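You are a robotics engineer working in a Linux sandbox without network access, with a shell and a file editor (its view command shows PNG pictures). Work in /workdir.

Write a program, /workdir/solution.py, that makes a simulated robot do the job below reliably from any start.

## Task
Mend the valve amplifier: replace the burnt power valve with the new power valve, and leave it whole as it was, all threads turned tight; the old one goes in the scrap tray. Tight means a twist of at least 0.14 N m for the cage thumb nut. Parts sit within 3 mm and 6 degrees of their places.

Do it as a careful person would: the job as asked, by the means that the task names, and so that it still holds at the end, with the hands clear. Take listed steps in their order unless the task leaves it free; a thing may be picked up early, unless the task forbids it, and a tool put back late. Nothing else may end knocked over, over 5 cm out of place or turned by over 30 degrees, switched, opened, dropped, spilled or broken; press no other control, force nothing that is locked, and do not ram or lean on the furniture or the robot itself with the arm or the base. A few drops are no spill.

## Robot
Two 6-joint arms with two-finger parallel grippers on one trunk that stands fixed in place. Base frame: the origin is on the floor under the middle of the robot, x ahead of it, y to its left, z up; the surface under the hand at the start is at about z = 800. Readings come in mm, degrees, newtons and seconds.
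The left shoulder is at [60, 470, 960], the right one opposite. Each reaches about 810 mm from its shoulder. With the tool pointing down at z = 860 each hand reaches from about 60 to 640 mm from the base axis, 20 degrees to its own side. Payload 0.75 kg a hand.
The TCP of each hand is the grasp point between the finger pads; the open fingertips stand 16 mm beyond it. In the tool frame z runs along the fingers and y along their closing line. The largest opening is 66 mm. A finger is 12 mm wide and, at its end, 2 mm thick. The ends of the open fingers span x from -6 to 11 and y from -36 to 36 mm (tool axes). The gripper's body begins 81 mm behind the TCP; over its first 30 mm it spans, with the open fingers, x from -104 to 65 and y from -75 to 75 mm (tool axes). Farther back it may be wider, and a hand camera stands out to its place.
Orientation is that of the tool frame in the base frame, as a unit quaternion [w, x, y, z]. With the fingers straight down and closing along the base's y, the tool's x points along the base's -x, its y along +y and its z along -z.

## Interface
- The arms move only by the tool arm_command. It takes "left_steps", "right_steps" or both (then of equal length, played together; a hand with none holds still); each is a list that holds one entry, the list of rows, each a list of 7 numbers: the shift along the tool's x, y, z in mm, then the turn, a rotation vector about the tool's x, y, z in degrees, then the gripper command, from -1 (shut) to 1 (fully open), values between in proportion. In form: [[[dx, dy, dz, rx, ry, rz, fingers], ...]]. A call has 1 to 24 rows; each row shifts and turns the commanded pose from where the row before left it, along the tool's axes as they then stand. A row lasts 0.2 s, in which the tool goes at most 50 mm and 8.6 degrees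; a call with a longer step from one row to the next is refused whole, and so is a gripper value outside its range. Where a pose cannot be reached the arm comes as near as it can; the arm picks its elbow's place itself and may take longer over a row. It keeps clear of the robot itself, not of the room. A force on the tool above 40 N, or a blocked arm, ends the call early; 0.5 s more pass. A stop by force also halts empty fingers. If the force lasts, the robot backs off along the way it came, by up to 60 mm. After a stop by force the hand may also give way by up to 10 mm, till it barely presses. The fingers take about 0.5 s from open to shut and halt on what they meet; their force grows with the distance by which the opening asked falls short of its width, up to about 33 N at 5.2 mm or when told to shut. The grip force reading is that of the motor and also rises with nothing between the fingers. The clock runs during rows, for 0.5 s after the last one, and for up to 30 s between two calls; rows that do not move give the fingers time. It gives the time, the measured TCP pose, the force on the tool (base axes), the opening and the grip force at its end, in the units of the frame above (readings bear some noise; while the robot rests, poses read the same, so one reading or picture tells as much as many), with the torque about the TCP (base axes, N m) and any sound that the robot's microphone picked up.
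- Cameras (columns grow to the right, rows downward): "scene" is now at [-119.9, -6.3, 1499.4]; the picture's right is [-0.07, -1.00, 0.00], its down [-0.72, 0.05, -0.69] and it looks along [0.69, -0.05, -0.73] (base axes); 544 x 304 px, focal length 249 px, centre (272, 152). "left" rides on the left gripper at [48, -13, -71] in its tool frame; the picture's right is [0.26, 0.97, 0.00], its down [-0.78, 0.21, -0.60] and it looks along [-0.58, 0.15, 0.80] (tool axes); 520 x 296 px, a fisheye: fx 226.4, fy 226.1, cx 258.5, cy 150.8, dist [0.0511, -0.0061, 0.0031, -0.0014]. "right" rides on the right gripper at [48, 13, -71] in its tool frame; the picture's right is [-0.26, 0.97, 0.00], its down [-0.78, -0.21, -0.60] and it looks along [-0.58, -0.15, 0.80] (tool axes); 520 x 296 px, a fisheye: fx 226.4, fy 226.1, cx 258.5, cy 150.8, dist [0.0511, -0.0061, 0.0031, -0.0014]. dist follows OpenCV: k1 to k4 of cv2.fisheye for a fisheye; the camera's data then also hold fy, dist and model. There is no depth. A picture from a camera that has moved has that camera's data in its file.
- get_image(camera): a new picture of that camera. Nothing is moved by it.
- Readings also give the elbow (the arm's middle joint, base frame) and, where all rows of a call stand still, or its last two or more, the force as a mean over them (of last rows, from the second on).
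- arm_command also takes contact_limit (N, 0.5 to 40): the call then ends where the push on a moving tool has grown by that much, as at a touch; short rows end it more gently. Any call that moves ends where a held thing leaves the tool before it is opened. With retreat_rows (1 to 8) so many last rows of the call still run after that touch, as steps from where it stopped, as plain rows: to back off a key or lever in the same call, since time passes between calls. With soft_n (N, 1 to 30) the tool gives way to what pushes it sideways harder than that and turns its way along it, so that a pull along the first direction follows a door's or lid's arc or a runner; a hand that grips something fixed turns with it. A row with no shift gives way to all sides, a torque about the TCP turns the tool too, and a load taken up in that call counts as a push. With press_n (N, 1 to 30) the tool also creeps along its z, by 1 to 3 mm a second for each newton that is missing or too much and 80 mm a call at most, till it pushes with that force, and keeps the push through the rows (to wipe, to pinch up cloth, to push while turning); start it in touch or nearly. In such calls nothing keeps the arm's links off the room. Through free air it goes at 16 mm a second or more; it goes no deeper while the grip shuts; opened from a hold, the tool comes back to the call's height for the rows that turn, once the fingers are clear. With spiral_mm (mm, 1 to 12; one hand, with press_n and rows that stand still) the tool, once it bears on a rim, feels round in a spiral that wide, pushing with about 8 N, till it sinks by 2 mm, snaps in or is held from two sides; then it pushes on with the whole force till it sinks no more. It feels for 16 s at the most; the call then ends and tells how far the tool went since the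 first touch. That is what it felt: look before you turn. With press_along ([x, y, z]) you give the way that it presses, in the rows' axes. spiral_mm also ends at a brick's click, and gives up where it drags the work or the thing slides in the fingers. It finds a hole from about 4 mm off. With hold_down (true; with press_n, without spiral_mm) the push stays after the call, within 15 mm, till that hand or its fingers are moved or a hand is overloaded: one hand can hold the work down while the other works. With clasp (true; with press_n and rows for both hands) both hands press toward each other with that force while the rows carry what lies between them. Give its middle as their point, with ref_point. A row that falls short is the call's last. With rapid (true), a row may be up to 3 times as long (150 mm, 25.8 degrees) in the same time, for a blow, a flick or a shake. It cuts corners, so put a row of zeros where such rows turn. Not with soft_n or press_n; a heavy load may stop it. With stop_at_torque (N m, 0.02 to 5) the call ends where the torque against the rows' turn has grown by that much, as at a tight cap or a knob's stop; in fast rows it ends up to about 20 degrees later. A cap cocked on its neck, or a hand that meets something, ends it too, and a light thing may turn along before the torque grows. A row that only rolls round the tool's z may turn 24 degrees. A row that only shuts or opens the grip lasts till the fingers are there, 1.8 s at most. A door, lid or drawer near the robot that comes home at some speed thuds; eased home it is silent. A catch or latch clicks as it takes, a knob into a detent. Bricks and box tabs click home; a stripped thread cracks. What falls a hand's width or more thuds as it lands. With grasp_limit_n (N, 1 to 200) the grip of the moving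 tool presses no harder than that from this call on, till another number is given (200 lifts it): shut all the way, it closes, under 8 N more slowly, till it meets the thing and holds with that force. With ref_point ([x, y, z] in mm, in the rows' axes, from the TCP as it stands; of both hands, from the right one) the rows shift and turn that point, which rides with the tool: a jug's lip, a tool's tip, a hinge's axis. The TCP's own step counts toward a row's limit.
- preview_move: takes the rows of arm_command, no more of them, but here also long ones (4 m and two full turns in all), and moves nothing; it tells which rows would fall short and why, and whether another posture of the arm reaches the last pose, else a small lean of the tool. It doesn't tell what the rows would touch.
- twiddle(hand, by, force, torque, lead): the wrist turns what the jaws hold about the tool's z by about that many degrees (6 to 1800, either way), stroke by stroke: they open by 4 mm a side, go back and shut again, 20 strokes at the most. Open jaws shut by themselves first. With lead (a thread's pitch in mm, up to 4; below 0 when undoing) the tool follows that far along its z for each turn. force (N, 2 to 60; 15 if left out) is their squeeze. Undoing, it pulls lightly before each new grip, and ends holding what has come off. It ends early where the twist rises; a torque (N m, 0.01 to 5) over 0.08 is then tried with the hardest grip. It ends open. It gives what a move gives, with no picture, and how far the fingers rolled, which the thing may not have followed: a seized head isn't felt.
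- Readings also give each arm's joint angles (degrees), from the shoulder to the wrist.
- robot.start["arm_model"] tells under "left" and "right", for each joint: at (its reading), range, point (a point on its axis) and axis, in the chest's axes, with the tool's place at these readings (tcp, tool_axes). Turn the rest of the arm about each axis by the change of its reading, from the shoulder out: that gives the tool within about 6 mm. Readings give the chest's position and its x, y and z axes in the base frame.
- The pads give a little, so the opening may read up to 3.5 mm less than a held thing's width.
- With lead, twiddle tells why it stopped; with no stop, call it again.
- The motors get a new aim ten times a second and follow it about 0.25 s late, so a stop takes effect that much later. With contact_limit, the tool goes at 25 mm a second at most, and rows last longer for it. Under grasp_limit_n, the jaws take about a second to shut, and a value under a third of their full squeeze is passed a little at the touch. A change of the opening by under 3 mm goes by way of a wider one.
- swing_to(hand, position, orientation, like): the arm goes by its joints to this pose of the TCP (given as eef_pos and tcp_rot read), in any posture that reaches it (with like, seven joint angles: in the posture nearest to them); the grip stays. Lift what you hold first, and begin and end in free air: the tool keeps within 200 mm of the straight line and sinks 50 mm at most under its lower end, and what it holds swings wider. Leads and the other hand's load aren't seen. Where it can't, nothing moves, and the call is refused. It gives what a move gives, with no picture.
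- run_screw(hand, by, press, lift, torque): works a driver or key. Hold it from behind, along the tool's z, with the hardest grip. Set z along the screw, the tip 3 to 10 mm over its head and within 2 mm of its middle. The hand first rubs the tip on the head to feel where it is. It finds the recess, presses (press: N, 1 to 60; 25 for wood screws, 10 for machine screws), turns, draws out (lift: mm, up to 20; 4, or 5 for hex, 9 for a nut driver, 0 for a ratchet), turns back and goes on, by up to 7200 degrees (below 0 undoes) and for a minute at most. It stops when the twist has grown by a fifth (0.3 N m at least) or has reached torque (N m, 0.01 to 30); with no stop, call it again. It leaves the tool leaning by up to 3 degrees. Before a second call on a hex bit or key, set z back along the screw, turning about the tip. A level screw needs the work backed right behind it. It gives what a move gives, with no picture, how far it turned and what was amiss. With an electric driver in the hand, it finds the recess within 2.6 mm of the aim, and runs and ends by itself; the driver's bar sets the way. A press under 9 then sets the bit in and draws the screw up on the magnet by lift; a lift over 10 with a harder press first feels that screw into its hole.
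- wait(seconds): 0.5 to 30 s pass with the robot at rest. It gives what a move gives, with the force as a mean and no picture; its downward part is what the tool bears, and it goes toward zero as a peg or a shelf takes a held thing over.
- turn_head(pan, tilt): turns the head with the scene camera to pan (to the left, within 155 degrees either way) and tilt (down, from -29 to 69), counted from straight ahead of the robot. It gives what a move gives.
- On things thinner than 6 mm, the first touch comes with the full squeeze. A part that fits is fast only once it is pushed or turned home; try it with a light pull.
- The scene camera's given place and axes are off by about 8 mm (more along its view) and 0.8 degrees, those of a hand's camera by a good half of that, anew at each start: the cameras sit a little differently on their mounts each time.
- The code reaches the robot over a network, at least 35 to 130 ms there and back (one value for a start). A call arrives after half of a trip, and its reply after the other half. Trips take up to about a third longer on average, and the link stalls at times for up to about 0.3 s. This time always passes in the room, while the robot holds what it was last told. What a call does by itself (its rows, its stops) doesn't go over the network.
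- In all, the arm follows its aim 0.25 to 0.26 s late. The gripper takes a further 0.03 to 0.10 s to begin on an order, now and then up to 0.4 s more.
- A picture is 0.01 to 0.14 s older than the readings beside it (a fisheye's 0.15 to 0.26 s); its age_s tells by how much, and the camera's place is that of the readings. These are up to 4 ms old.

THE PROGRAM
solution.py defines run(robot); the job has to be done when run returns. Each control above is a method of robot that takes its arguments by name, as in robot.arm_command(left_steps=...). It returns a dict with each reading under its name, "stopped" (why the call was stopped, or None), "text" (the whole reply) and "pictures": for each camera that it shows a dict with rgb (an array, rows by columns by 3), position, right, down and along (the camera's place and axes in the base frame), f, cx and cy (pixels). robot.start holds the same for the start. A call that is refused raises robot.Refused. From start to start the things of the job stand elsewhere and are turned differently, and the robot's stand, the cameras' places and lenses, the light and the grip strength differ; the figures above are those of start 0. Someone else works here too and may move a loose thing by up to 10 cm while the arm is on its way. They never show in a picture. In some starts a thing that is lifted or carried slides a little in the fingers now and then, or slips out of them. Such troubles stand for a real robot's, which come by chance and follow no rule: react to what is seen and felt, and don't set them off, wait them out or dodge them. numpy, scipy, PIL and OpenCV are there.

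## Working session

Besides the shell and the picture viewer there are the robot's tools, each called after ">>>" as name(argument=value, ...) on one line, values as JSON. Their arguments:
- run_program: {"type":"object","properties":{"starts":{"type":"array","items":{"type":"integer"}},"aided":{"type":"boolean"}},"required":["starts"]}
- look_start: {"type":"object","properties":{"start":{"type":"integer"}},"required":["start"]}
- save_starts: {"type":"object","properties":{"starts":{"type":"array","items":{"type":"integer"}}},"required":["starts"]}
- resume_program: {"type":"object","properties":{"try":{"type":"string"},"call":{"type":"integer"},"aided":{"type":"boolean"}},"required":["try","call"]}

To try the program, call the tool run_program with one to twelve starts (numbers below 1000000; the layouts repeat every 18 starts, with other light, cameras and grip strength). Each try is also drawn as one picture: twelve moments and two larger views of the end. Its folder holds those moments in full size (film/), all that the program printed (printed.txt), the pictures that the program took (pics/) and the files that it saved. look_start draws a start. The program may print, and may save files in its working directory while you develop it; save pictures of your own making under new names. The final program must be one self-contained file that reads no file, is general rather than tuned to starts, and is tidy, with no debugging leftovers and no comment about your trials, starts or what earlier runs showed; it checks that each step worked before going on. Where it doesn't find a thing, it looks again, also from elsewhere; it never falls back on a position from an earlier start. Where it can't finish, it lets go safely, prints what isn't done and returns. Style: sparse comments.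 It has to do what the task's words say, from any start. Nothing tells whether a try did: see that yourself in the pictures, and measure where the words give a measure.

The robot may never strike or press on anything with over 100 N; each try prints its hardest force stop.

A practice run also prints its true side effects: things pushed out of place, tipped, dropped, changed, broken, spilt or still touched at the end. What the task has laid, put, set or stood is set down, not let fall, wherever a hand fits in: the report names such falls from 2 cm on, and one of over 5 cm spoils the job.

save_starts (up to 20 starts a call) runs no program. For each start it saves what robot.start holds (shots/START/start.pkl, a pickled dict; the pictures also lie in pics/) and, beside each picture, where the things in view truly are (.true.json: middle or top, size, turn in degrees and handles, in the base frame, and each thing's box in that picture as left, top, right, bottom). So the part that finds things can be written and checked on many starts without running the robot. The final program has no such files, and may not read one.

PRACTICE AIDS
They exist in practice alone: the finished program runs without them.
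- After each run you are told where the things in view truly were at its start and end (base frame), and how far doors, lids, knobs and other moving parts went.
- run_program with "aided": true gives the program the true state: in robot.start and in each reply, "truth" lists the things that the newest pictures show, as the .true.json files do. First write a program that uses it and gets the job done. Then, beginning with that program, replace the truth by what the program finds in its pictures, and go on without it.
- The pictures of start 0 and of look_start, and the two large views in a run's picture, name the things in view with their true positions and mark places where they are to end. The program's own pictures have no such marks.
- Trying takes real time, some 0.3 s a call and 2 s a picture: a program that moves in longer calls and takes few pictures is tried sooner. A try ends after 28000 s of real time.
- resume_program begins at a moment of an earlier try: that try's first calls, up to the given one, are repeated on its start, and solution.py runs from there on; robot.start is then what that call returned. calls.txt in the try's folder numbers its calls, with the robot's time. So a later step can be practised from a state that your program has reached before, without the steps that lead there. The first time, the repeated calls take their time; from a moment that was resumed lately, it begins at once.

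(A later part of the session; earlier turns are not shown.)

```bash
cd /workdir && cat src/f_bench.py src/g_hands.py
```

```text
class Thing:
    """A loose thing. It stands at T or rides in an arm's hand at held. If it is astray, T is where it was last."""

    def __init__(self, name, shape, T=None):
        self.name, self.shape, self.T = name, shape, T
        self.shell = shell(shape.hulls, 8)
        self.centre = shape.solids[0].points.mean(0)
        self.arm, self.held, self.astray, self.missed = None, None, T is None, []


class Obstacles:
    def __init__(self, solids):
        self.planes = np.vstack([s.planes - (0, 0, 0, s.radius) for s in solids]).astype(np.float32)
        self.starts = np.cumsum([0] + [len(s.planes) for s in solids[:-1]])

    def distance(self, points):
        heights = self.planes[:, :3] @ points.T.astype(np.float32) + self.planes[:, 3:]
        return np.maximum.reduceat(heights, self.starts).min(0)

    def room(self, arm, q, opening, load=None, extra=0.0):
        """The least gap round the hand, its load and the forearm, as a share of the gap that is needed there."""
        T, joints, _ = arm.kin.frames(q + arm.errors[:6])
        hand = np.vstack([PALM, JAWS + np.outer(np.sign(JAWS[:, 1]), EY) * (opening / 2 - 10)])
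        needed = 1.2 + 0.045 * (TIP - hand[:, 2])
        if load is not None:
            hand, needed = np.vstack([hand, load]), np.r_[needed, np.full(len(load), 3.0)]
        points = apply(arm.stand(arm.errors), np.vstack([apply(T, hand), np.linspace(joints[2], joints[3], 8)]))
        return (self.distance(points) / (np.r_[needed, np.full(8, 60)] + extra)).min()


class Bench:
    """What stands where, and how the hands get about among it. One hand is out at a time."""

    def __init__(self, robot):
        self.robot = robot
        self.arms = [Arm(robot, side) for side in SIDES]
        self.board = Thing("board", Shape(GROUND, GROUND + [MAT, HOLDER], [], []), pose())
        self.amp = Thing("amplifier", AMPLIFIER, pose())
        self.things = [self.board, self.amp]

    def hulls(self, *but):
        return [s for t in self.things if t.T is not None and t not in but for s in placed(t.shape.hulls, t.T)]

    def obstacles(self, *but):
        return Obstacles(KEEP_OUT + self.hulls(*but))

    def scenery(self, view, but=None):
        known = [(t, t.arm.tool @ t.held if t.arm else t.T) for t in self.things if not t.astray and t is not but]
        return view.hand + [s for t, T in known for s in placed(t.shape.hulls, T)]

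    def level(self, point):
        """The height of the surface under a point."""
        x, y, _ = apply(inv(self.amp.T), point)
        if abs(x - 20) < 66 and abs(y) < 104.5:
            return DECK
        return BOARD if abs(point[0] - 5) < 110 and abs(point[1]) < 270 else BENCH

    def shift(self, thing, T):
        """Notes a thing's new pose. What stands on the amplifier goes with it."""
        if thing is self.amp:
            for other in self.things:
                if other.T is not None and other.T[2, 3] > DECK - 5:
                    other.T = T @ inv(thing.T) @ other.T
        thing.T, thing.astray = T, False

    def load(self, arm):
        return next((apply(t.held, t.shell) for t in self.things if t.arm is arm), None)

    def route(self, arm, q):
        """A way by the joints, with the shoulder lifted on the way by as much as it takes."""
        obstacles, load = self.obstacles(), self.load(arm)
        room = lambda joints, extra=0: obstacles.room(arm, joints, arm.opening, load, extra)
        least = min(1.0, room(arm.q) - 0.1, room(q) - 0.1)
        t = np.linspace(0, 1, 41)[:, None]
        for lift in (0, 3, 6, 10, 14, 19, 25, 32, 40):
            path = arm.q + (3 - 2 * t) * t * t * (q - arm.q) - lift * np.sqrt(np.abs(np.sin(np.pi * t))) * np.eye(6)[1]
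            poses = [arm.kin.forward(p) for p in path]
            along = np.r_[0, np.cumsum([np.hypot(*np.multiply(apart(A, B), (1, 4.5))) for A, B in zip(poses, poses[1:])])]
            extra = np.minimum(0.2 * np.minimum(along, along[-1] - along), 20)
            if all(room(p, e) >= least for p, e in zip(path, extra)):
                count = int(along[-1] / 33) + 2
                marks = np.r_[0.3, 1:count, count - 0.3, count] / count * along[-1]
                return np.array([np.interp(marks, along, column) for column in path.T]).T
        raise Trouble(f"there is no free way for the {arm.side} hand")

    def park(self, arm):
        if arm.out:
            arm.follow(self.route(arm, arm.home))

    def bring(self, arm, T):
        for other in self.arms:
            if other is not arm:
                self.park(other)
        arm.follow(self.route(arm, arm.joints(T)))

    def clear_of(self, arm, T):
        """The nearest pose where the hand is clear of everything: over T with a load, else straight behind it."""
        obstacles, load, best = self.obstacles(), self.load(arm), T
        for mm in range(10, 160, 5):
            P = backed(T, mm) if load is None else raised(T, mm)
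            q = arm.joints(P)
            if arm.kin.margin(q) < 0:
                break
            best = P
            if min(obstacles.room(arm, q, opening, load, 9) for opening in (0, arm.opening)) >= 1:
                break
        return best

    def withdraw(self, arm):
        arm.move(self.clear_of(arm, arm.tool), 10)

    def look(self, arm):
        """A picture, in which the amplifier is followed too, since it slides at a light push."""
        view, T = arm.picture(), self.amp.T
        scenes, pivot = [(view, self.scenery(view, self.amp) + placed(FITTINGS, T))], apply(T, EZ * DECK)
        found = fit(scenes, CHASSIS, T, pivot, spread((0.3, 0.3, 0.01), (0.01, 0.01, 0.12)), (4, 3, 2.5))
        if found.total > 50 and found.share < 0.6:
            moves = lattice((15, 15, 0, 0, 0, 8), (1.5, 1.5, 1, 1, 1, 1))
            start = best_move(view, placed(CHASSIS, T), scenes[0][1], moves, pivot)[0] @ T
            wide = fit(scenes, CHASSIS, T, pivot, spread((6, 6, 0.01), (0.01, 0.01, 3)), (5, 4, 3, 2.5), start)
            if wide.count > 40 and wide.share > max(0.6, found.share + 0.2):
                found = wide
        view.amp = found
        if found.count >= 25 and found.share >= 0.55:
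            self.shift(self.amp, found.T)
        return view

    def vantage(self, point, distance, unlike=(), but=None):
        """Brings a camera to see a point from the handiest side that differs from the given directions."""
        obstacles, screens, options = self.obstacles(), self.obstacles(but), []
        for arm, yaw, tilt in itertools.product(self.arms, range(0, 360, 20), (-25, -10, 5, 20)):
            R = rot(EZ, yaw) @ rot(EY, -tilt) @ DOWN
            T, along = arm.aim(point, distance, R), R @ arm.nominal_mount[:3, 2]
            q = arm.joints(T)
            if arm.kin.margin(q) > 4 and obstacles.room(arm, q, 66, self.load(arm), 20) > 1:
                hidden = screens.distance(point - np.outer(np.arange(25, distance, 10), along)).min() < 10
                alike = sum(max(along @ d - 0.75, 0) for d in unlike)
                busy = any(other.out for other in self.arms if other is not arm) + 9 * (self.load(arm) is not None)
                options.append((np.abs(q - arm.q).sum() / 300 + abs(tilt) / 40 + 4 * hidden + 12 * alike + busy, arm, T))
        if not options:
            if distance > 600:
                raise Trouble("no camera can get a view there")
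            return self.vantage(point, distance + 40, unlike, but)
        _, arm, T = min(options, key=lambda option: option[0])
        self.bring(arm, T)
        if self.load(arm) is None and arm.opening < 60:
            arm.grip(66)
        return arm

    def peek(self, point, distance, unlike=(), but=None):
        return self.look(self.vantage(np.array(point, float), distance, unlike, but))

    def candidates(self, thing, view):
        others, obstacles = self.scenery(view, thing), Obstacles(self.hulls(thing, *(t for t in self.things if t.astray)))
        return [(score, T) for score, T in sightings(view, thing.shape, others, self.level)
                if score > 0.25 and -140 < T[0, 3] < 330 and obstacles.distance(apply(T, thing.shell)).min() > -9]

    def confirm(self, thing, point):
        """Takes two close looks at a sighting, and keeps the pose that best suits both."""
        distance, views, poses = 110 + np.ptp(thing.shell, axis=0).max() * 0.8, [], []
        for _ in range(2):
            views.append(self.peek(point, distance, [v.T[:3, 2] for v in views], thing))
            poses += [T for _, T in self.candidates(thing, views[-1]) if np.linalg.norm(apply(T, thing.centre) - point) < 40]
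            if not poses:
                return False
            point = apply(poses[0], thing.centre)
        scenes = [(view, self.scenery(view, thing)) for view in views]

        def judge(T):
            T = refine(scenes, thing.shape, T, 3).T
            scores = [resemblance(view, placed(thing.shape.solids, T), others) for view, others in scenes]
            return (max(scores) + np.mean(scores)) / 2, T

        score, T = max(map(judge, poses), key=lambda verdict: verdict[0])
        if score > 0.47:
            self.shift(thing, T)
        return score > 0.47

    def find(self, thing):
        """Searches outward from where the thing was last, and then again from other sides."""
        last = SEARCH[0] if thing.T is None else tuple(apply(thing.T, thing.centre))
        points, seen = sorted({last, *SEARCH}, key=lambda p: np.linalg.norm(np.subtract(p, last))), {}
        for _ in range(3):
            rejected = []
            for point in points:
                view = self.peek(point, 280, seen.setdefault(point, []), thing)
                seen[point].append(view.T[:3, 2])
                for score, T in self.candidates(thing, view):
                    spot = apply(T, thing.centre)
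                    if score > 0.33 and all(np.linalg.norm(spot - other) > 30 for other in rejected):
                        if self.confirm(thing, spot):
                            return
                        rejected.append(spot)
        raise Lost(f"the {thing.name} can't be found")

    def calibrate(self, arm):
        """Learns an arm's errors from views of the amplifier in postures as unlike as can be."""
        obstacles = Obstacles(KEEP_OUT + self.hulls() + [box((-130, 400), (-400, 400), (BENCH, 890))])
        poses = [arm.aim(np.array((15, 0, 870)), 260, rot(EZ, yaw) @ rot(EY, lean) @ rot(EZ, roll) @ DOWN)
                 for yaw in range(0, 360, 45) for lean in (10, 35, 60) for roll in range(0, 360, 30)]
        tried, views = [], []
        while len(views) < 10:
            if len(tried) > len(views) + 8:
                raise Lost(f"the {arm.side} camera doesn't recognise the amplifier")
            doubt, options = 1 / (1 + len(views)), []
            for T in poses:
                q = arm.joints(T)
                steep = (T @ arm.nominal_mount)[2, 2] < -0.45 - 0.35 * doubt
                if steep and arm.kin.margin(q) > 6 and obstacles.room(arm, q, 66, None, 15 + 30 * doubt) > 1:
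                    options.append((min([np.linalg.norm(q - other) for other in tried] + [200]) - np.linalg.norm(q - arm.q) / 4, T))
            self.bring(arm, max(options, key=lambda option: option[0])[1])
            tried.append(arm.q)
            view = arm.picture()
            if arm.learn_amplifier(view, 12 * doubt):
                views.append(view)
        arm.cov = arm.DOUBT
        arm.learn_fingers(views[0])
        for view in views:
            arm.learn_amplifier(view)


class Hands(Bench):
    """Picks things up and puts them down. A goal is a pose on a base, with a cost."""

    def effort(self, arm, T, shape, obstacles, least=1.0):
        """How awkward a pose of the tool is; infinite if it, or the way to it, is out of reach or blocked."""
        if T[2, 2] > 0.2:
            return np.inf
        postures = []
        for P in (T, backed(T, 20), backed(T, 40), raised(T, shape.rise)):
            postures.append(arm.joints(P))
            if arm.kin.margin(postures[-1]) < least:
                return np.inf
        rooms = []
        for q in postures:
            rooms.append(obstacles.room(arm, q, shape.opening))
            if rooms[-1] < least:
                return np.inf
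        return 4 / min(map(arm.kin.margin, postures)) + 1 / min(rooms)

    def best_goal(self, thing, arm, grip, base, goals, obstacles, least=1.0):
        costs = [cost + self.effort(arm, base.T @ T @ grip, thing.shape, obstacles, least) for T, cost in goals]
        return min(costs), goals[int(np.argmin(costs))][0]

    def plan(self, thing, base, goals):
        """The arm and the pose on the thing that best suit both taking it and giving it to one of the goals."""
        shape, obstacles, best = thing.shape, self.obstacles(thing), (np.inf, None, None, None)
        for (grip, cost), arm in itertools.product(sorted(shape.grips, key=lambda g: g[1]), self.arms):
            cost += 0.2 * (not arm.out)
            if cost + 0.8 > best[0]:
                continue
            takes = [thing.T @ spin(turn) @ grip for turn in shape.turns]
            costs = [cost + self.effort(arm, T, shape, obstacles) + sum(apart(T, other)[1] < 25 for other in thing.missed) for T in takes]
            if min(costs) < best[0]:
                total = min(costs) + self.best_goal(thing, arm, grip, base, goals, obstacles)[0]
                if total < best[0]:
                    best = total, arm, grip, takes[int(np.argmin(costs))] @ inv(grip)
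        return best

    def check(self, thing, arm, mm=3.0):
        """Looks at a standing thing and follows a small move of it."""
        view = self.look(arm)
        others, centre = self.scenery(view, thing), apply(thing.T, thing.centre)
        moves = lattice((2 * mm, 2 * mm, 0, 0, 0, 0), (1,) * 6)
        nudge = best_move(view, placed(thing.shape.solids, thing.T), others, moves, centre)[0]
        found = refine([(view, others)], thing.shape, nudge @ thing.T, mm)
        self.found = found
        if found.share < 0.35 or found.count < 12:
            thing.astray = True
            raise Trouble(f"the {thing.name} is not where it was")
        self.shift(thing, found.T)

    def check_held(self, thing):
        """Looks at how the thing now sits between the fingers."""
        arm = thing.arm
        view = self.look(arm)
        if abs(arm.opening - thing.shape.width) > 4:
            raise Trouble(f"the {thing.name} has slipped from the fingers")
        T, R, pads = arm.tool @ thing.held, arm.tool[:3, :3], apply(arm.tool, (PAD, 0, 8))
        others = self.scenery(view, thing)
        moves = lattice((5, 0, 5, 0, 10, 0), (1, 1, 1, 1, 1, 1), R)
        start = best_move(view, placed(thing.shape.solids, T), others, moves, pads)[0] @ T
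        found = fit([(view, others)], thing.shape.solids, T, pads, spread((3, 0.4, 3), (0.7, 5, 0.7), R), (5, 4, 3, 2.5), start)
        self.found = found
        if found.share > 0.35 and found.count >= 12:
            thing.held = inv(arm.tool) @ found.T
        return view

    def reach(self, thing, arm, grip):
        """Brings the open fingers round the thing, looking at it on the way."""
        planned = thing.T
        arm.grip(thing.shape.opening)
        self.bring(arm, self.clear_of(arm, thing.T @ grip))
        self.check(thing, arm)
        if (np.array(apart(planned, thing.T)) > (5, 8)).any():
            raise Trouble(f"the {thing.name} has moved")
        arm.move(self.clear_of(arm, thing.T @ grip), within=1.5)
        arm.move(backed(thing.T @ grip, 6), 8, 1.2)
        self.check(thing, arm, 1.5)
        arm.move(thing.T @ grip, 8, 0.7)

    def close(self, thing, arm):
        arm.grip(0, grasp_limit_n=thing.shape.force)
        if abs(arm.opening - thing.shape.width) > 4:
            thing.missed.append(arm.tool)
            arm.grip(thing.shape.opening)
            raise Trouble(f"the fingers did not get a proper hold of the {thing.name}")
        thing.held = inv(arm.tool) @ thing.T
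        thing.held[1, 3] -= apply(thing.held, EZ * (inv(thing.held)[2, 3]))[1]
        thing.T, thing.arm, thing.missed = None, arm, []

    def pick(self, thing, plan):
        _, arm, grip, thing.T = plan
        self.reach(thing, arm, grip)
        self.close(thing, arm)
        arm.lean_on(raised(arm.tool, 12), 3)
        self.withdraw(arm)

    def lower(self, thing, goal, height):
        """Lets the thing down till it bears; returns how high over the goal that was."""
        arm = thing.arm
        for h in np.arange(height - 4, -6, -2.0):
            arm.lean_on(raised(goal, h) @ inv(thing.held))
            left = (arm.tool @ thing.held)[2, 3] - goal[2, 3]
            if arm.force[2] > 5.5 and left > h + 0.5:
                break
        return left

    def put(self, thing, base, goals, entry=0.0):
        """Sets the thing down, or so many mm deep into its place; where it catches, tries a little to the side."""
        arm = thing.arm
        self.check_held(thing)
        cost, goal = self.best_goal(thing, arm, inv(thing.held), base, goals, self.obstacles(), 0.4)
        if cost == np.inf:
            raise Trouble(f"the {thing.name} can't be put there as it is held")
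        self.bring(arm, self.clear_of(arm, base.T @ goal @ inv(thing.held)))
        self.check_held(thing)
        for x, y in OFFSETS if entry else OFFSETS[:1]:
            aim = lambda height: pose((x, y, height)) @ base.T @ goal
            arm.move(aim(entry + 6) @ inv(thing.held), 8, 1.0)
            self.check_held(thing)
            arm.move(aim(entry + 4) @ inv(thing.held), 4, 0.5 if entry else 1.0)
            if self.lower(thing, aim(0), entry + 4) < (entry / 2.5 or 9):
                T = arm.tool @ thing.held
                thing.T, thing.arm = base.T @ goal if entry else raised(T, aim(0)[2, 3] - T[2, 3]), None
                arm.grip(thing.shape.opening)
                return arm
        raise Trouble(f"the {thing.name} does not go into its place")
```

```bash
cd /workdir && cat src/h_job.py src/x_log.py dbg.py
```

```text
def turned(T, turns=VALVE.turns[::2], cost=0.0):
    return [(T @ spin(turn), cost) for turn in turns]


def on_stud(y, rise):
    """A nut on its stud, turned so that the hand's camera and motor keep clear of the cage."""
    return pose((0, y, FOOT + rise), rot(EZ, -90 * np.sign(y)))


class Job(Hands):
    def __init__(self, robot):
        super().__init__(robot)
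        self.cage = Thing("cage", CAGE, pose(EZ * DECK))
        self.nuts = [Thing("thumb nut", NUT, on_stud(y, 0)) for y in STUDS]
        self.valves = [Thing("power valve", VALVE, pose((0, y, SEAT))) for y in SOCKETS]
        self.tray, self.new = Thing("scrap tray", TRAY), Thing("new valve", VALVE)
        self.things += [self.cage, self.tray, self.new] + self.nuts + self.valves
        self.old = self.socket = None

    def steps(self):
        nuts = list(zip(self.nuts, STUDS))
        return ([("find the amplifier", self.locate), ("find the scrap tray", partial(self.find, self.tray)),
                 ("find the new valve", partial(self.find, self.new))] +
                [("take a thumb nut off", partial(self.unscrew, *nut)) for nut in nuts] +
                [("lift the cage off", self.park_cage), ("tell which valve is burnt", self.tell_valves),
                 ("put the burnt valve in the tray", self.scrap), ("fit the new valve", self.fit_valve),
                 ("put the cage back", self.fit_cage)] +
                [("screw a thumb nut on tight", partial(self.screw, *nut)) for nut in nuts])

    def locate(self):
        for arm in self.arms:
            for roll in (0, 40, -40, 80):
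                arm.swing(arm.home + roll * np.eye(6)[5])
                if arm.learn_fingers(arm.picture()):
                    break
            else:
                raise Lost(f"the {arm.side} camera doesn't show the fingers")
        for pan, tilt in ((5, 50), (25, 55), (-20, 55), (0, 40), (0, 62)):
            self.robot.turn_head(pan=pan, tilt=tilt)
            T = find_board(View(self.robot.get_image(camera="scene")["pictures"]["scene"]))
            if T is not None:
                break
        else:
            raise Lost("the amplifier is not in sight")
        for arm in self.arms:
            arm.nominal_stand = inv(T)
        for arm in self.arms:
            self.calibrate(arm)

    def move(self, thing, base, goals, entry=0.0):
        if base.astray:
            self.find(base)
        if thing.arm is None:
            if thing.astray:
                self.find(thing)
            plan = self.plan(thing, base, goals)
            if plan[0] == np.inf:
                raise Lost(f"the {thing.name} is out of reach")
            self.pick(thing, plan)
        return self.put(thing, base, goals, entry)

    def rise(self, nut, y):
        """How high a nut stands over the cage's foot; None if it is not on this stud."""
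        if nut.T is not None:
            x, across, z = (inv(self.amp.T) @ nut.T)[:3, 3] - (0, y, FOOT)
            return z if np.hypot(x, across) < 3 and z < 7 else None

    def centre_on(self, nut, arm, y, expected):
        """Measures a nut's rise, and sets the fingers round it."""
        view = self.look(arm)
        T = self.amp.T @ on_stud(y, expected)
        found = fit([(view, self.scenery(view, nut))], NUT.solids, T, T[:3, 3], spread((0.5, 0.5, 3), 0.03), (6, 4, 3, 2.5))
        if found.share < 0.35:
            nut.astray = True
            raise Trouble("the thumb nut is not on its stud")
        nut.T = found.T
        arm.move(nut.T @ NUT.grips[0][0], 5, 0.7)
        return nut.T[2, 3] - FOOT

    def strokes(self, arm, way, count):
        """Turns a nut with a light pinch, which gives the wrist's small errors room."""
        loose, tight = 27 / 33 - 1, 17 / 33 - 1
        turns = [-16] + [-16, -15.7, 0, 15.7, 16, 15.8, 0, -15.8] * count + [0] * 4
        turns[-6:-4] = 8, 0.1
        jaws = [loose] + ([loose] + [tight] * 4 + [loose] * 3) * count + [loose] * 4
        arm.send([arm.command @ spin(way * turn) for turn in turns], jaws, grasp_limit_n=200)

    def comes_off(self, nut, arm):
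        arm.grip(0)
        start = arm.tool
        for height in (3, 6):
            arm.lean_on(raised(start, height))
            if arm.force[2] < -6:
                arm.lean_on(start)
                arm.grip(27)
                return False
        nut.T = arm.tool @ inv(start) @ nut.T
        self.close(nut, arm)
        self.withdraw(arm)
        return True

    def reach_stud(self, nut, y):
        grip, obstacles = NUT.grips[0][0], self.obstacles(nut)
        nut.T = self.amp.T @ on_stud(y, self.rise(nut, y))
        costs = [self.effort(arm, nut.T @ grip, NUT, obstacles, 0.4) + 0.2 * (not arm.out) for arm in self.arms]
        if min(costs) == np.inf:
            raise Lost("a thumb nut is out of reach")
        arm = self.arms[int(np.argmin(costs))]
        self.reach(nut, arm, grip)
        return arm

    def unscrew(self, nut, y):
        if nut.astray:
            self.find(nut)
        if self.rise(nut, y) is not None:
            arm = self.reach_stud(nut, y)
            rise = self.centre_on(nut, arm, y, self.rise(nut, y))
            for _ in range(20):
                if rise > 4.5 and self.comes_off(nut, arm):
                    break
                count = int(np.clip((5 - rise) / 0.06, 4, 12))
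                self.strokes(arm, -1, count)
                rise = self.centre_on(nut, arm, y, rise + 0.06 * count)
            else:
                raise Trouble("the thumb nut does not come off")
        spots = [(pose((x, 0, DECK - FOOT)) @ on_stud(y, 0), cost) for x, cost in ((36, 0), (58, 0.5), (-30, 1))]
        self.withdraw(self.move(nut, self.amp, [goal for T, cost in spots for goal in turned(T, (0, 20, -20), cost)]))

    def screw(self, nut, y):
        if nut.astray:
            self.find(nut)
        arm = self.move(nut, self.amp, [(on_stud(y, 4.4), 0)]) if self.rise(nut, y) is None else self.reach_stud(nut, y)
        rise = self.centre_on(nut, arm, y, nut.T[2, 3] - FOOT)
        for _ in range(20):
            if rise < 0.8 and self.tighten(arm):
                self.centre_on(nut, arm, y, 0)
                self.withdraw(arm)
                return
            count = int(np.clip(rise / 0.06 - 2, 3, 12))
            self.strokes(arm, 1, count)
            rise = self.centre_on(nut, arm, y, max(rise - 0.06 * count, 0))
        raise Trouble("the thumb nut does not get tight")

    def tighten(self, arm):
        """A few strokes with the full grip, till the twist is well over what is asked."""
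        middle = arm.command
        for _ in range(3):
            arm.send([middle @ spin(-16)] * 2)
            rest = arm.torque[2]
            arm.grip(0)
            for turn in (-6, 2, 9, 16):
                arm.send([middle @ spin(turn)] * 2)
                twist = arm.torque[2] - rest
                if twist > TIGHT:
                    break
            arm.grip(27)
            arm.send([middle] * 2)
            if twist > TIGHT:
                return True
        return False

    def free_spots(self, thing, spots):
        """The goals among these that leave a good gap to the other loose things."""
        loose = Obstacles([HOLDER] + self.hulls(thing, self.board))
        gaps = [loose.distance(apply(T, thing.shell)).min() for T in spots]
        return [(T, 30 / gap) for T, gap in zip(spots, gaps) if gap > 15]

    def set_down(self, thing, base, goals, entry=0.0):
        arm = self.move(thing, base, goals, entry)
        self.withdraw(arm)
        self.check(thing, arm)

    def park_cage(self):
        spots = [pose((5, y, BOARD), rot(EZ, yaw)) for y in (180, 205, 230) for yaw in (90, -90)]
        spots += [pose((0, y, BENCH), rot(EZ, yaw)) for y in (-340, -390, -440) for yaw in (90, -90)]
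        self.set_down(self.cage, self.board, self.free_spots(self.cage, spots))

    def tell_valves(self):
        seen = []
        for _ in range(4):
            view = self.peek(apply(self.amp.T, EZ * (SEAT + 60)), 200, seen)
            seen.append(view.T[:3, 2])
            domes = [apply(valve.T, ring(5, 76)) for valve in self.valves]
            white = [likeness(sample(view.tone, view.project(p)[:, None]) - view.cast, *np.float32(COLOURS["white"])).mean() for p in domes]
            if abs(white[0] - white[1]) > 0.4:
                self.old, self.socket = self.valves[int(np.argmax(white))], pose((0, SOCKETS[int(np.argmax(white))], SEAT))
                self.old.name, self.old.shape = "burnt valve", BURNT
                return
        raise Lost("neither valve looks burnt")

    def scrap(self):
        if not self.tray.astray and self.old.arm is None:
            self.check(self.tray, self.vantage(apply(self.tray.T, self.tray.centre), 220, but=self.tray))
        lying = [pose(EZ * 4, rot(EZ, yaw + end)) @ VALVE.rests[1] for yaw in (0, 20, -20) for end in (0, 180)]
        self.set_down(self.old, self.tray, [goal for T in lying for goal in turned(T)])

    def fit_valve(self):
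        self.set_down(self.new, self.amp, turned(self.socket), 11)

    def fit_cage(self):
        self.set_down(self.cage, self.amp, [(pose(EZ * DECK), 0)], 9.2)

    def recover(self):
        """Takes stock of the hands after a trouble, and draws them clear."""
        for arm in self.arms:
            if arm.out:
                arm.settle()
                for thing in self.things:
                    if thing.arm is arm and abs(arm.opening - thing.shape.width) > 4:
                        T = arm.tool @ thing.held
                        thing.T, thing.arm, thing.astray = pose((*T[:2, 3], self.level(T[:3, 3]))), None, True
                self.withdraw(arm)

    def attempt(self, step):
        for left in reversed(range(8)):
            try:
                if left < 7:
                    self.recover()
                return step()
            except (Trouble, self.robot.Refused) as trouble:
                print("trouble:", trouble)
                if not left:
                    raise Lost(trouble)

    def leave(self):
        self.recover()
        for arm in self.arms:
            self.park(arm)


def run(robot):
    job = Job(robot)
    steps = job.steps()
    try:
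        while steps:
            job.attempt(steps[0][1])
            steps.pop(0)
    except Lost as reason:
        print(f"Giving up, as {reason}. Not done: {'; '.join(name for name, _ in steps)}.")
    job.attempt(job.leave)


import os, pickle, traceback, time, json
np.set_printoptions(precision=2, suppress=True, linewidth=200)
RESUME = json.load(open('/workdir/resume.json')) if os.path.exists('/workdir/resume.json') else None
LOG, STATE, LIVE, FIRST, JOB, STEP = [], {}, {}, [], [], [0]
SHAPES = dict(AMPLIFIER=AMPLIFIER, CAGE=CAGE, NUT=NUT, VALVE=VALVE, BURNT=BURNT, TRAY=TRAY)
def snapshot():
    s = {k: {a: b for a, b in vars(o).items() if a not in ('robot', 'reply', 'kin', 'found', 'arms')} for k, o in LIVE.items()}
    if JOB:
        j = JOB[0]
        s['things'] = [dict({a: b for a, b in vars(t).items() if a not in ('shape', 'arm', 'shell')}, arm=t.arm and t.arm.side, shape=([k for k, v in SHAPES.items() if v is t.shape] + [None])[0]) for t in j.things]
        s['job'] = dict(old=j.old and j.things.index(j.old), step=STEP[0], rest={a: b for a, b in vars(j).items() if type(b) in (np.ndarray, float, int, bool, tuple)})
    return pickle.dumps(s)
def saved():
    return pickle.loads(pickle.load(open('/workdir/runs/%s/state.pkl' % RESUME[0], 'rb'))[RESUME[1]])
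_init = Arm.__init__
def init(self, robot, side):
    if RESUME:
        now = robot.start; robot.start = pickle.load(open('/workdir/runs/%s/log.pkl' % RESUME[0], 'rb'))['start']
        _init(self, robot, side); FIRST.append(robot.start); robot.start = now
        vars(self).update(saved()[side])
    else:
        _init(self, robot, side)
    LIVE[side] = self
Arm.__init__ = init
_jinit = Job.__init__
def jinit(self, robot):
    _jinit(self, robot); JOB.append(self)
    if RESUME:
        s = saved()
        for t, d in zip(self.things, s['things']):
            shape = SHAPES.get(d['shape'], t.shape); vars(t).update(d); t.shape = shape; t.arm = d['arm'] and LIVE[d['arm']]
        self.old = s['job']['old'] and self.things[s['job']['old']]; vars(self).update(s['job']['rest']); STEP[0] = s['job']['step']
Job.__init__ = jinit
_steps = Job.steps
def steps(self):
    def marked(k, name, f):
        STEP[0] = k; note('== [%d] t=%.0f step %d %s' % (self.robot.n, self.robot.clock, k, name)); return f()
    all_ = [(name, partial(marked, k, name, f)) for k, (name, f) in enumerate(_steps(self))]
    return all_[STEP[0]:(RESUME[2] if RESUME and len(RESUME) > 2 else None)]
Job.steps = steps
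OUT = open("notes.txt", "w")
def note(*a):
    print(*a, file=OUT, flush=True)
def truth(r, name):
    t = r['truth']; t = t['things'] if isinstance(t, dict) else t
    return [x for x in t if x['name'] == name and 'centre' in x]
class Proxy:
    def __init__(s, robot):
        s._r = robot; s.start = robot.start; s.Refused = robot.Refused; s.n = RESUME[1] if RESUME else 0; s.clock = 0
    def __getattr__(s, name):
        def call(**kw):
            STATE[s.n] = snapshot()
            try:
                r = getattr(s._r, name)(**kw)
            except s.Refused as e:
                note('  [%d] REFUSED' % s.n, name, e); raise
            s.n += 1; s.clock = r.get('clock') or s.clock
            LOG.append(dict(kind='call', n=s.n, name=name, kw=kw, r=r))
            if r.get('stopped'): note('  [%d] STOPPED' % s.n, r['stopped'])
            if r.get('sound'): note('  [%d] SOUND' % s.n, r['sound'])
            return r
        return call
_picture = Arm.picture
def picture(self):
    v = _picture(self)
    LOG.append(dict(kind='look', n=self.robot.n, side=self.side, T=v.T, tool=self.tool, mount=self.mount(self.errors), errors=self.errors.copy(), opening=self.opening, sure=True, stand=self.stand(self.errors), q=self.q))
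    return v
Arm.picture = picture
_look = Bench.look
def look(self, arm):
    v = _look(self, arm)
    note('  [%d] look' % self.robot.n, arm.side, v.amp.count, round(v.amp.share, 2), 'tool', arm.tool[:3, 3], 'amp', show(self.amp.T))
    return v
Bench.look = look
_cal = Bench.calibrate
def cal(self, arm):
    _cal(self, arm); e = arm.errors
    note('  [%d] calibrated' % self.robot.n, arm.side, e[:6], arm.stand(e)[:3, 3], e[12:15], np.degrees(e[15:]))
Bench.calibrate = cal
def show(x):
    if isinstance(x, Thing): return x.name
    if isinstance(x, View): return ''
    if isinstance(x, Arm): return x.side
    if isinstance(x, np.ndarray) and x.shape == (4, 4): return 'T%s/%s' % (x[:3, 3], np.degrees(log(x[:3, :3])).round(1))
    if isinstance(x, (list, tuple)): return '[%d]' % len(x) if len(x) > 4 else '(' + ' '.join(map(show, x)) + ')'
    return '%.2f' % x if isinstance(x, float) else str(x)
def traced(cls, name):
    f = getattr(cls, name)
    def g(self, *a, **k):
        try:
            r = f(self, *a, **k)
        except (Trouble, Lost) as e:
            note('  [%d] %s !! %r' % (self.robot.n, name, e)); raise
        th = [x for x in a if isinstance(x, Thing)]
        arm = [x for x in self.arms if x.out]
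        note('  [%d] %s(%s) -> %s' % (self.robot.n, name, ' '.join(show(x) for x in a if not isinstance(x, (list, np.ndarray))), show(r)), *([('T=' + show(th[0].T)) if th[0].T is not None else 'held=' + show(inv(th[0].held)) if th[0].arm else 'lost'] if th else []),
             *(['F', arm[0].force, 'o', arm[0].opening] if arm and name in ('close', 'lower', 'comes_off', 'check_held') else []),
             *(['fit', self.found.count, round(self.found.share, 2)] if name.startswith('check') else []))
        return r
    setattr(cls, name, g)
for cls, names in ((Bench, 'confirm find'), (Hands, 'plan check check_held close lower put'), (Job, 'centre_on comes_off tighten recover')):
    for name in names.split():
        if hasattr(cls, name): traced(cls, name)
_run = run
def run(robot):
    p = Proxy(robot)
    try:
        _run(p)
    except Exception:
        note(traceback.format_exc()); print(traceback.format_exc()[-600:])
    finally:
        note('calls', p.n, 'cpu', time.process_time(), 'clock', p.clock)
        STATE[p.n] = snapshot(); pickle.dump(STATE, open('state.pkl', 'wb'))
        pickle.dump(dict(start=FIRST[0] if FIRST else robot.start, log=LOG), open('log.pkl', 'wb'))
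from dev import *
import sys
exec(src('a_base','b_cam','c_fit','d_things','e_arm','f_bench','g_hands','h_job'))
G=globals(); SH=dict(AMPLIFIER=AMPLIFIER, CAGE=CAGE, NUT=NUT, VALVE=VALVE, BURNT=BURNT, TRAY=TRAY)
_c={}
def data(run):
    if run not in _c: _c[run]=load(run),pickle.load(open(f'/workdir/runs/{run}/state.pkl','rb'))
    return _c[run]
def job_at(run,n):
    """state after call n (and the computing that followed it)"""
    D,S=data(run); s=pickle.loads(S[n])
    class R:
        start=D['start']; Refused=KeyError
    j=Job(R)
    for a in j.arms:
        vars(a).update(s[a.side])
    for t,d in zip(j.things,s['things']):
        shape=SH.get(d['shape'],t.shape); vars(t).update(d); t.shape=shape; t.arm=d['arm'] and j.arms[SIDES.index(d['arm'])]
    j.old=s['job']['old'] and j.things[s['job']['old']]; vars(j).update(s['job']['rest'])
    return j
def call(run,n): return [e for e in data(run)[0]['log'] if e['kind']=='call' and e['n']==n][0]
def view_at(run,n):
    D,S=data(run); e=[e for e in D['log'] if e['kind']=='look' and e['n']==n][0]; r=call(run,n)['r']
    v=View(r['pictures'][e['side']]); v.T=e['T']; v.tool=e['T']@inv(e['mount']); v.hand=placed(fingers(e['opening']),v.tool); v.sure=e['sure']; v.side=e['side']; v.truth=r.get('truth'); v.e=e
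    return v
def look_ns(run,lo=0,hi=10**9): return [e['n'] for e in data(run)[0]['log'] if e['kind']=='look' and lo<=e['n']<=hi]
def tr(r,name):
    t=r['truth'] if isinstance(r,dict) and 'truth' in r else r; t=t['things'] if isinstance(t,dict) else t
    return [x for x in t if x['name']==name and 'centre' in x]
def draw(run,n,who=None,s=2,box=None,amp=False):
    j=job_at(run,n); v=view_at(run,n)
    who=dict(amp=1,cage=2,tray=3,new=4,n0=5,n1=6,old=7,good=8)[who]; t=j.things[who]
    T=t.T if t.T is not None else v.tool@t.held
    return overlay(G,v,placed(t.shape.solids,T),j.scenery(v,j.things[who])+(placed(FITTINGS,T) if who==1 else []),s,box=box)
def ents(run,lo,hi):
    for e in data(run)[0]['log']:
        if e['kind']=='call' and lo<=e['n']<=hi: yield e
```

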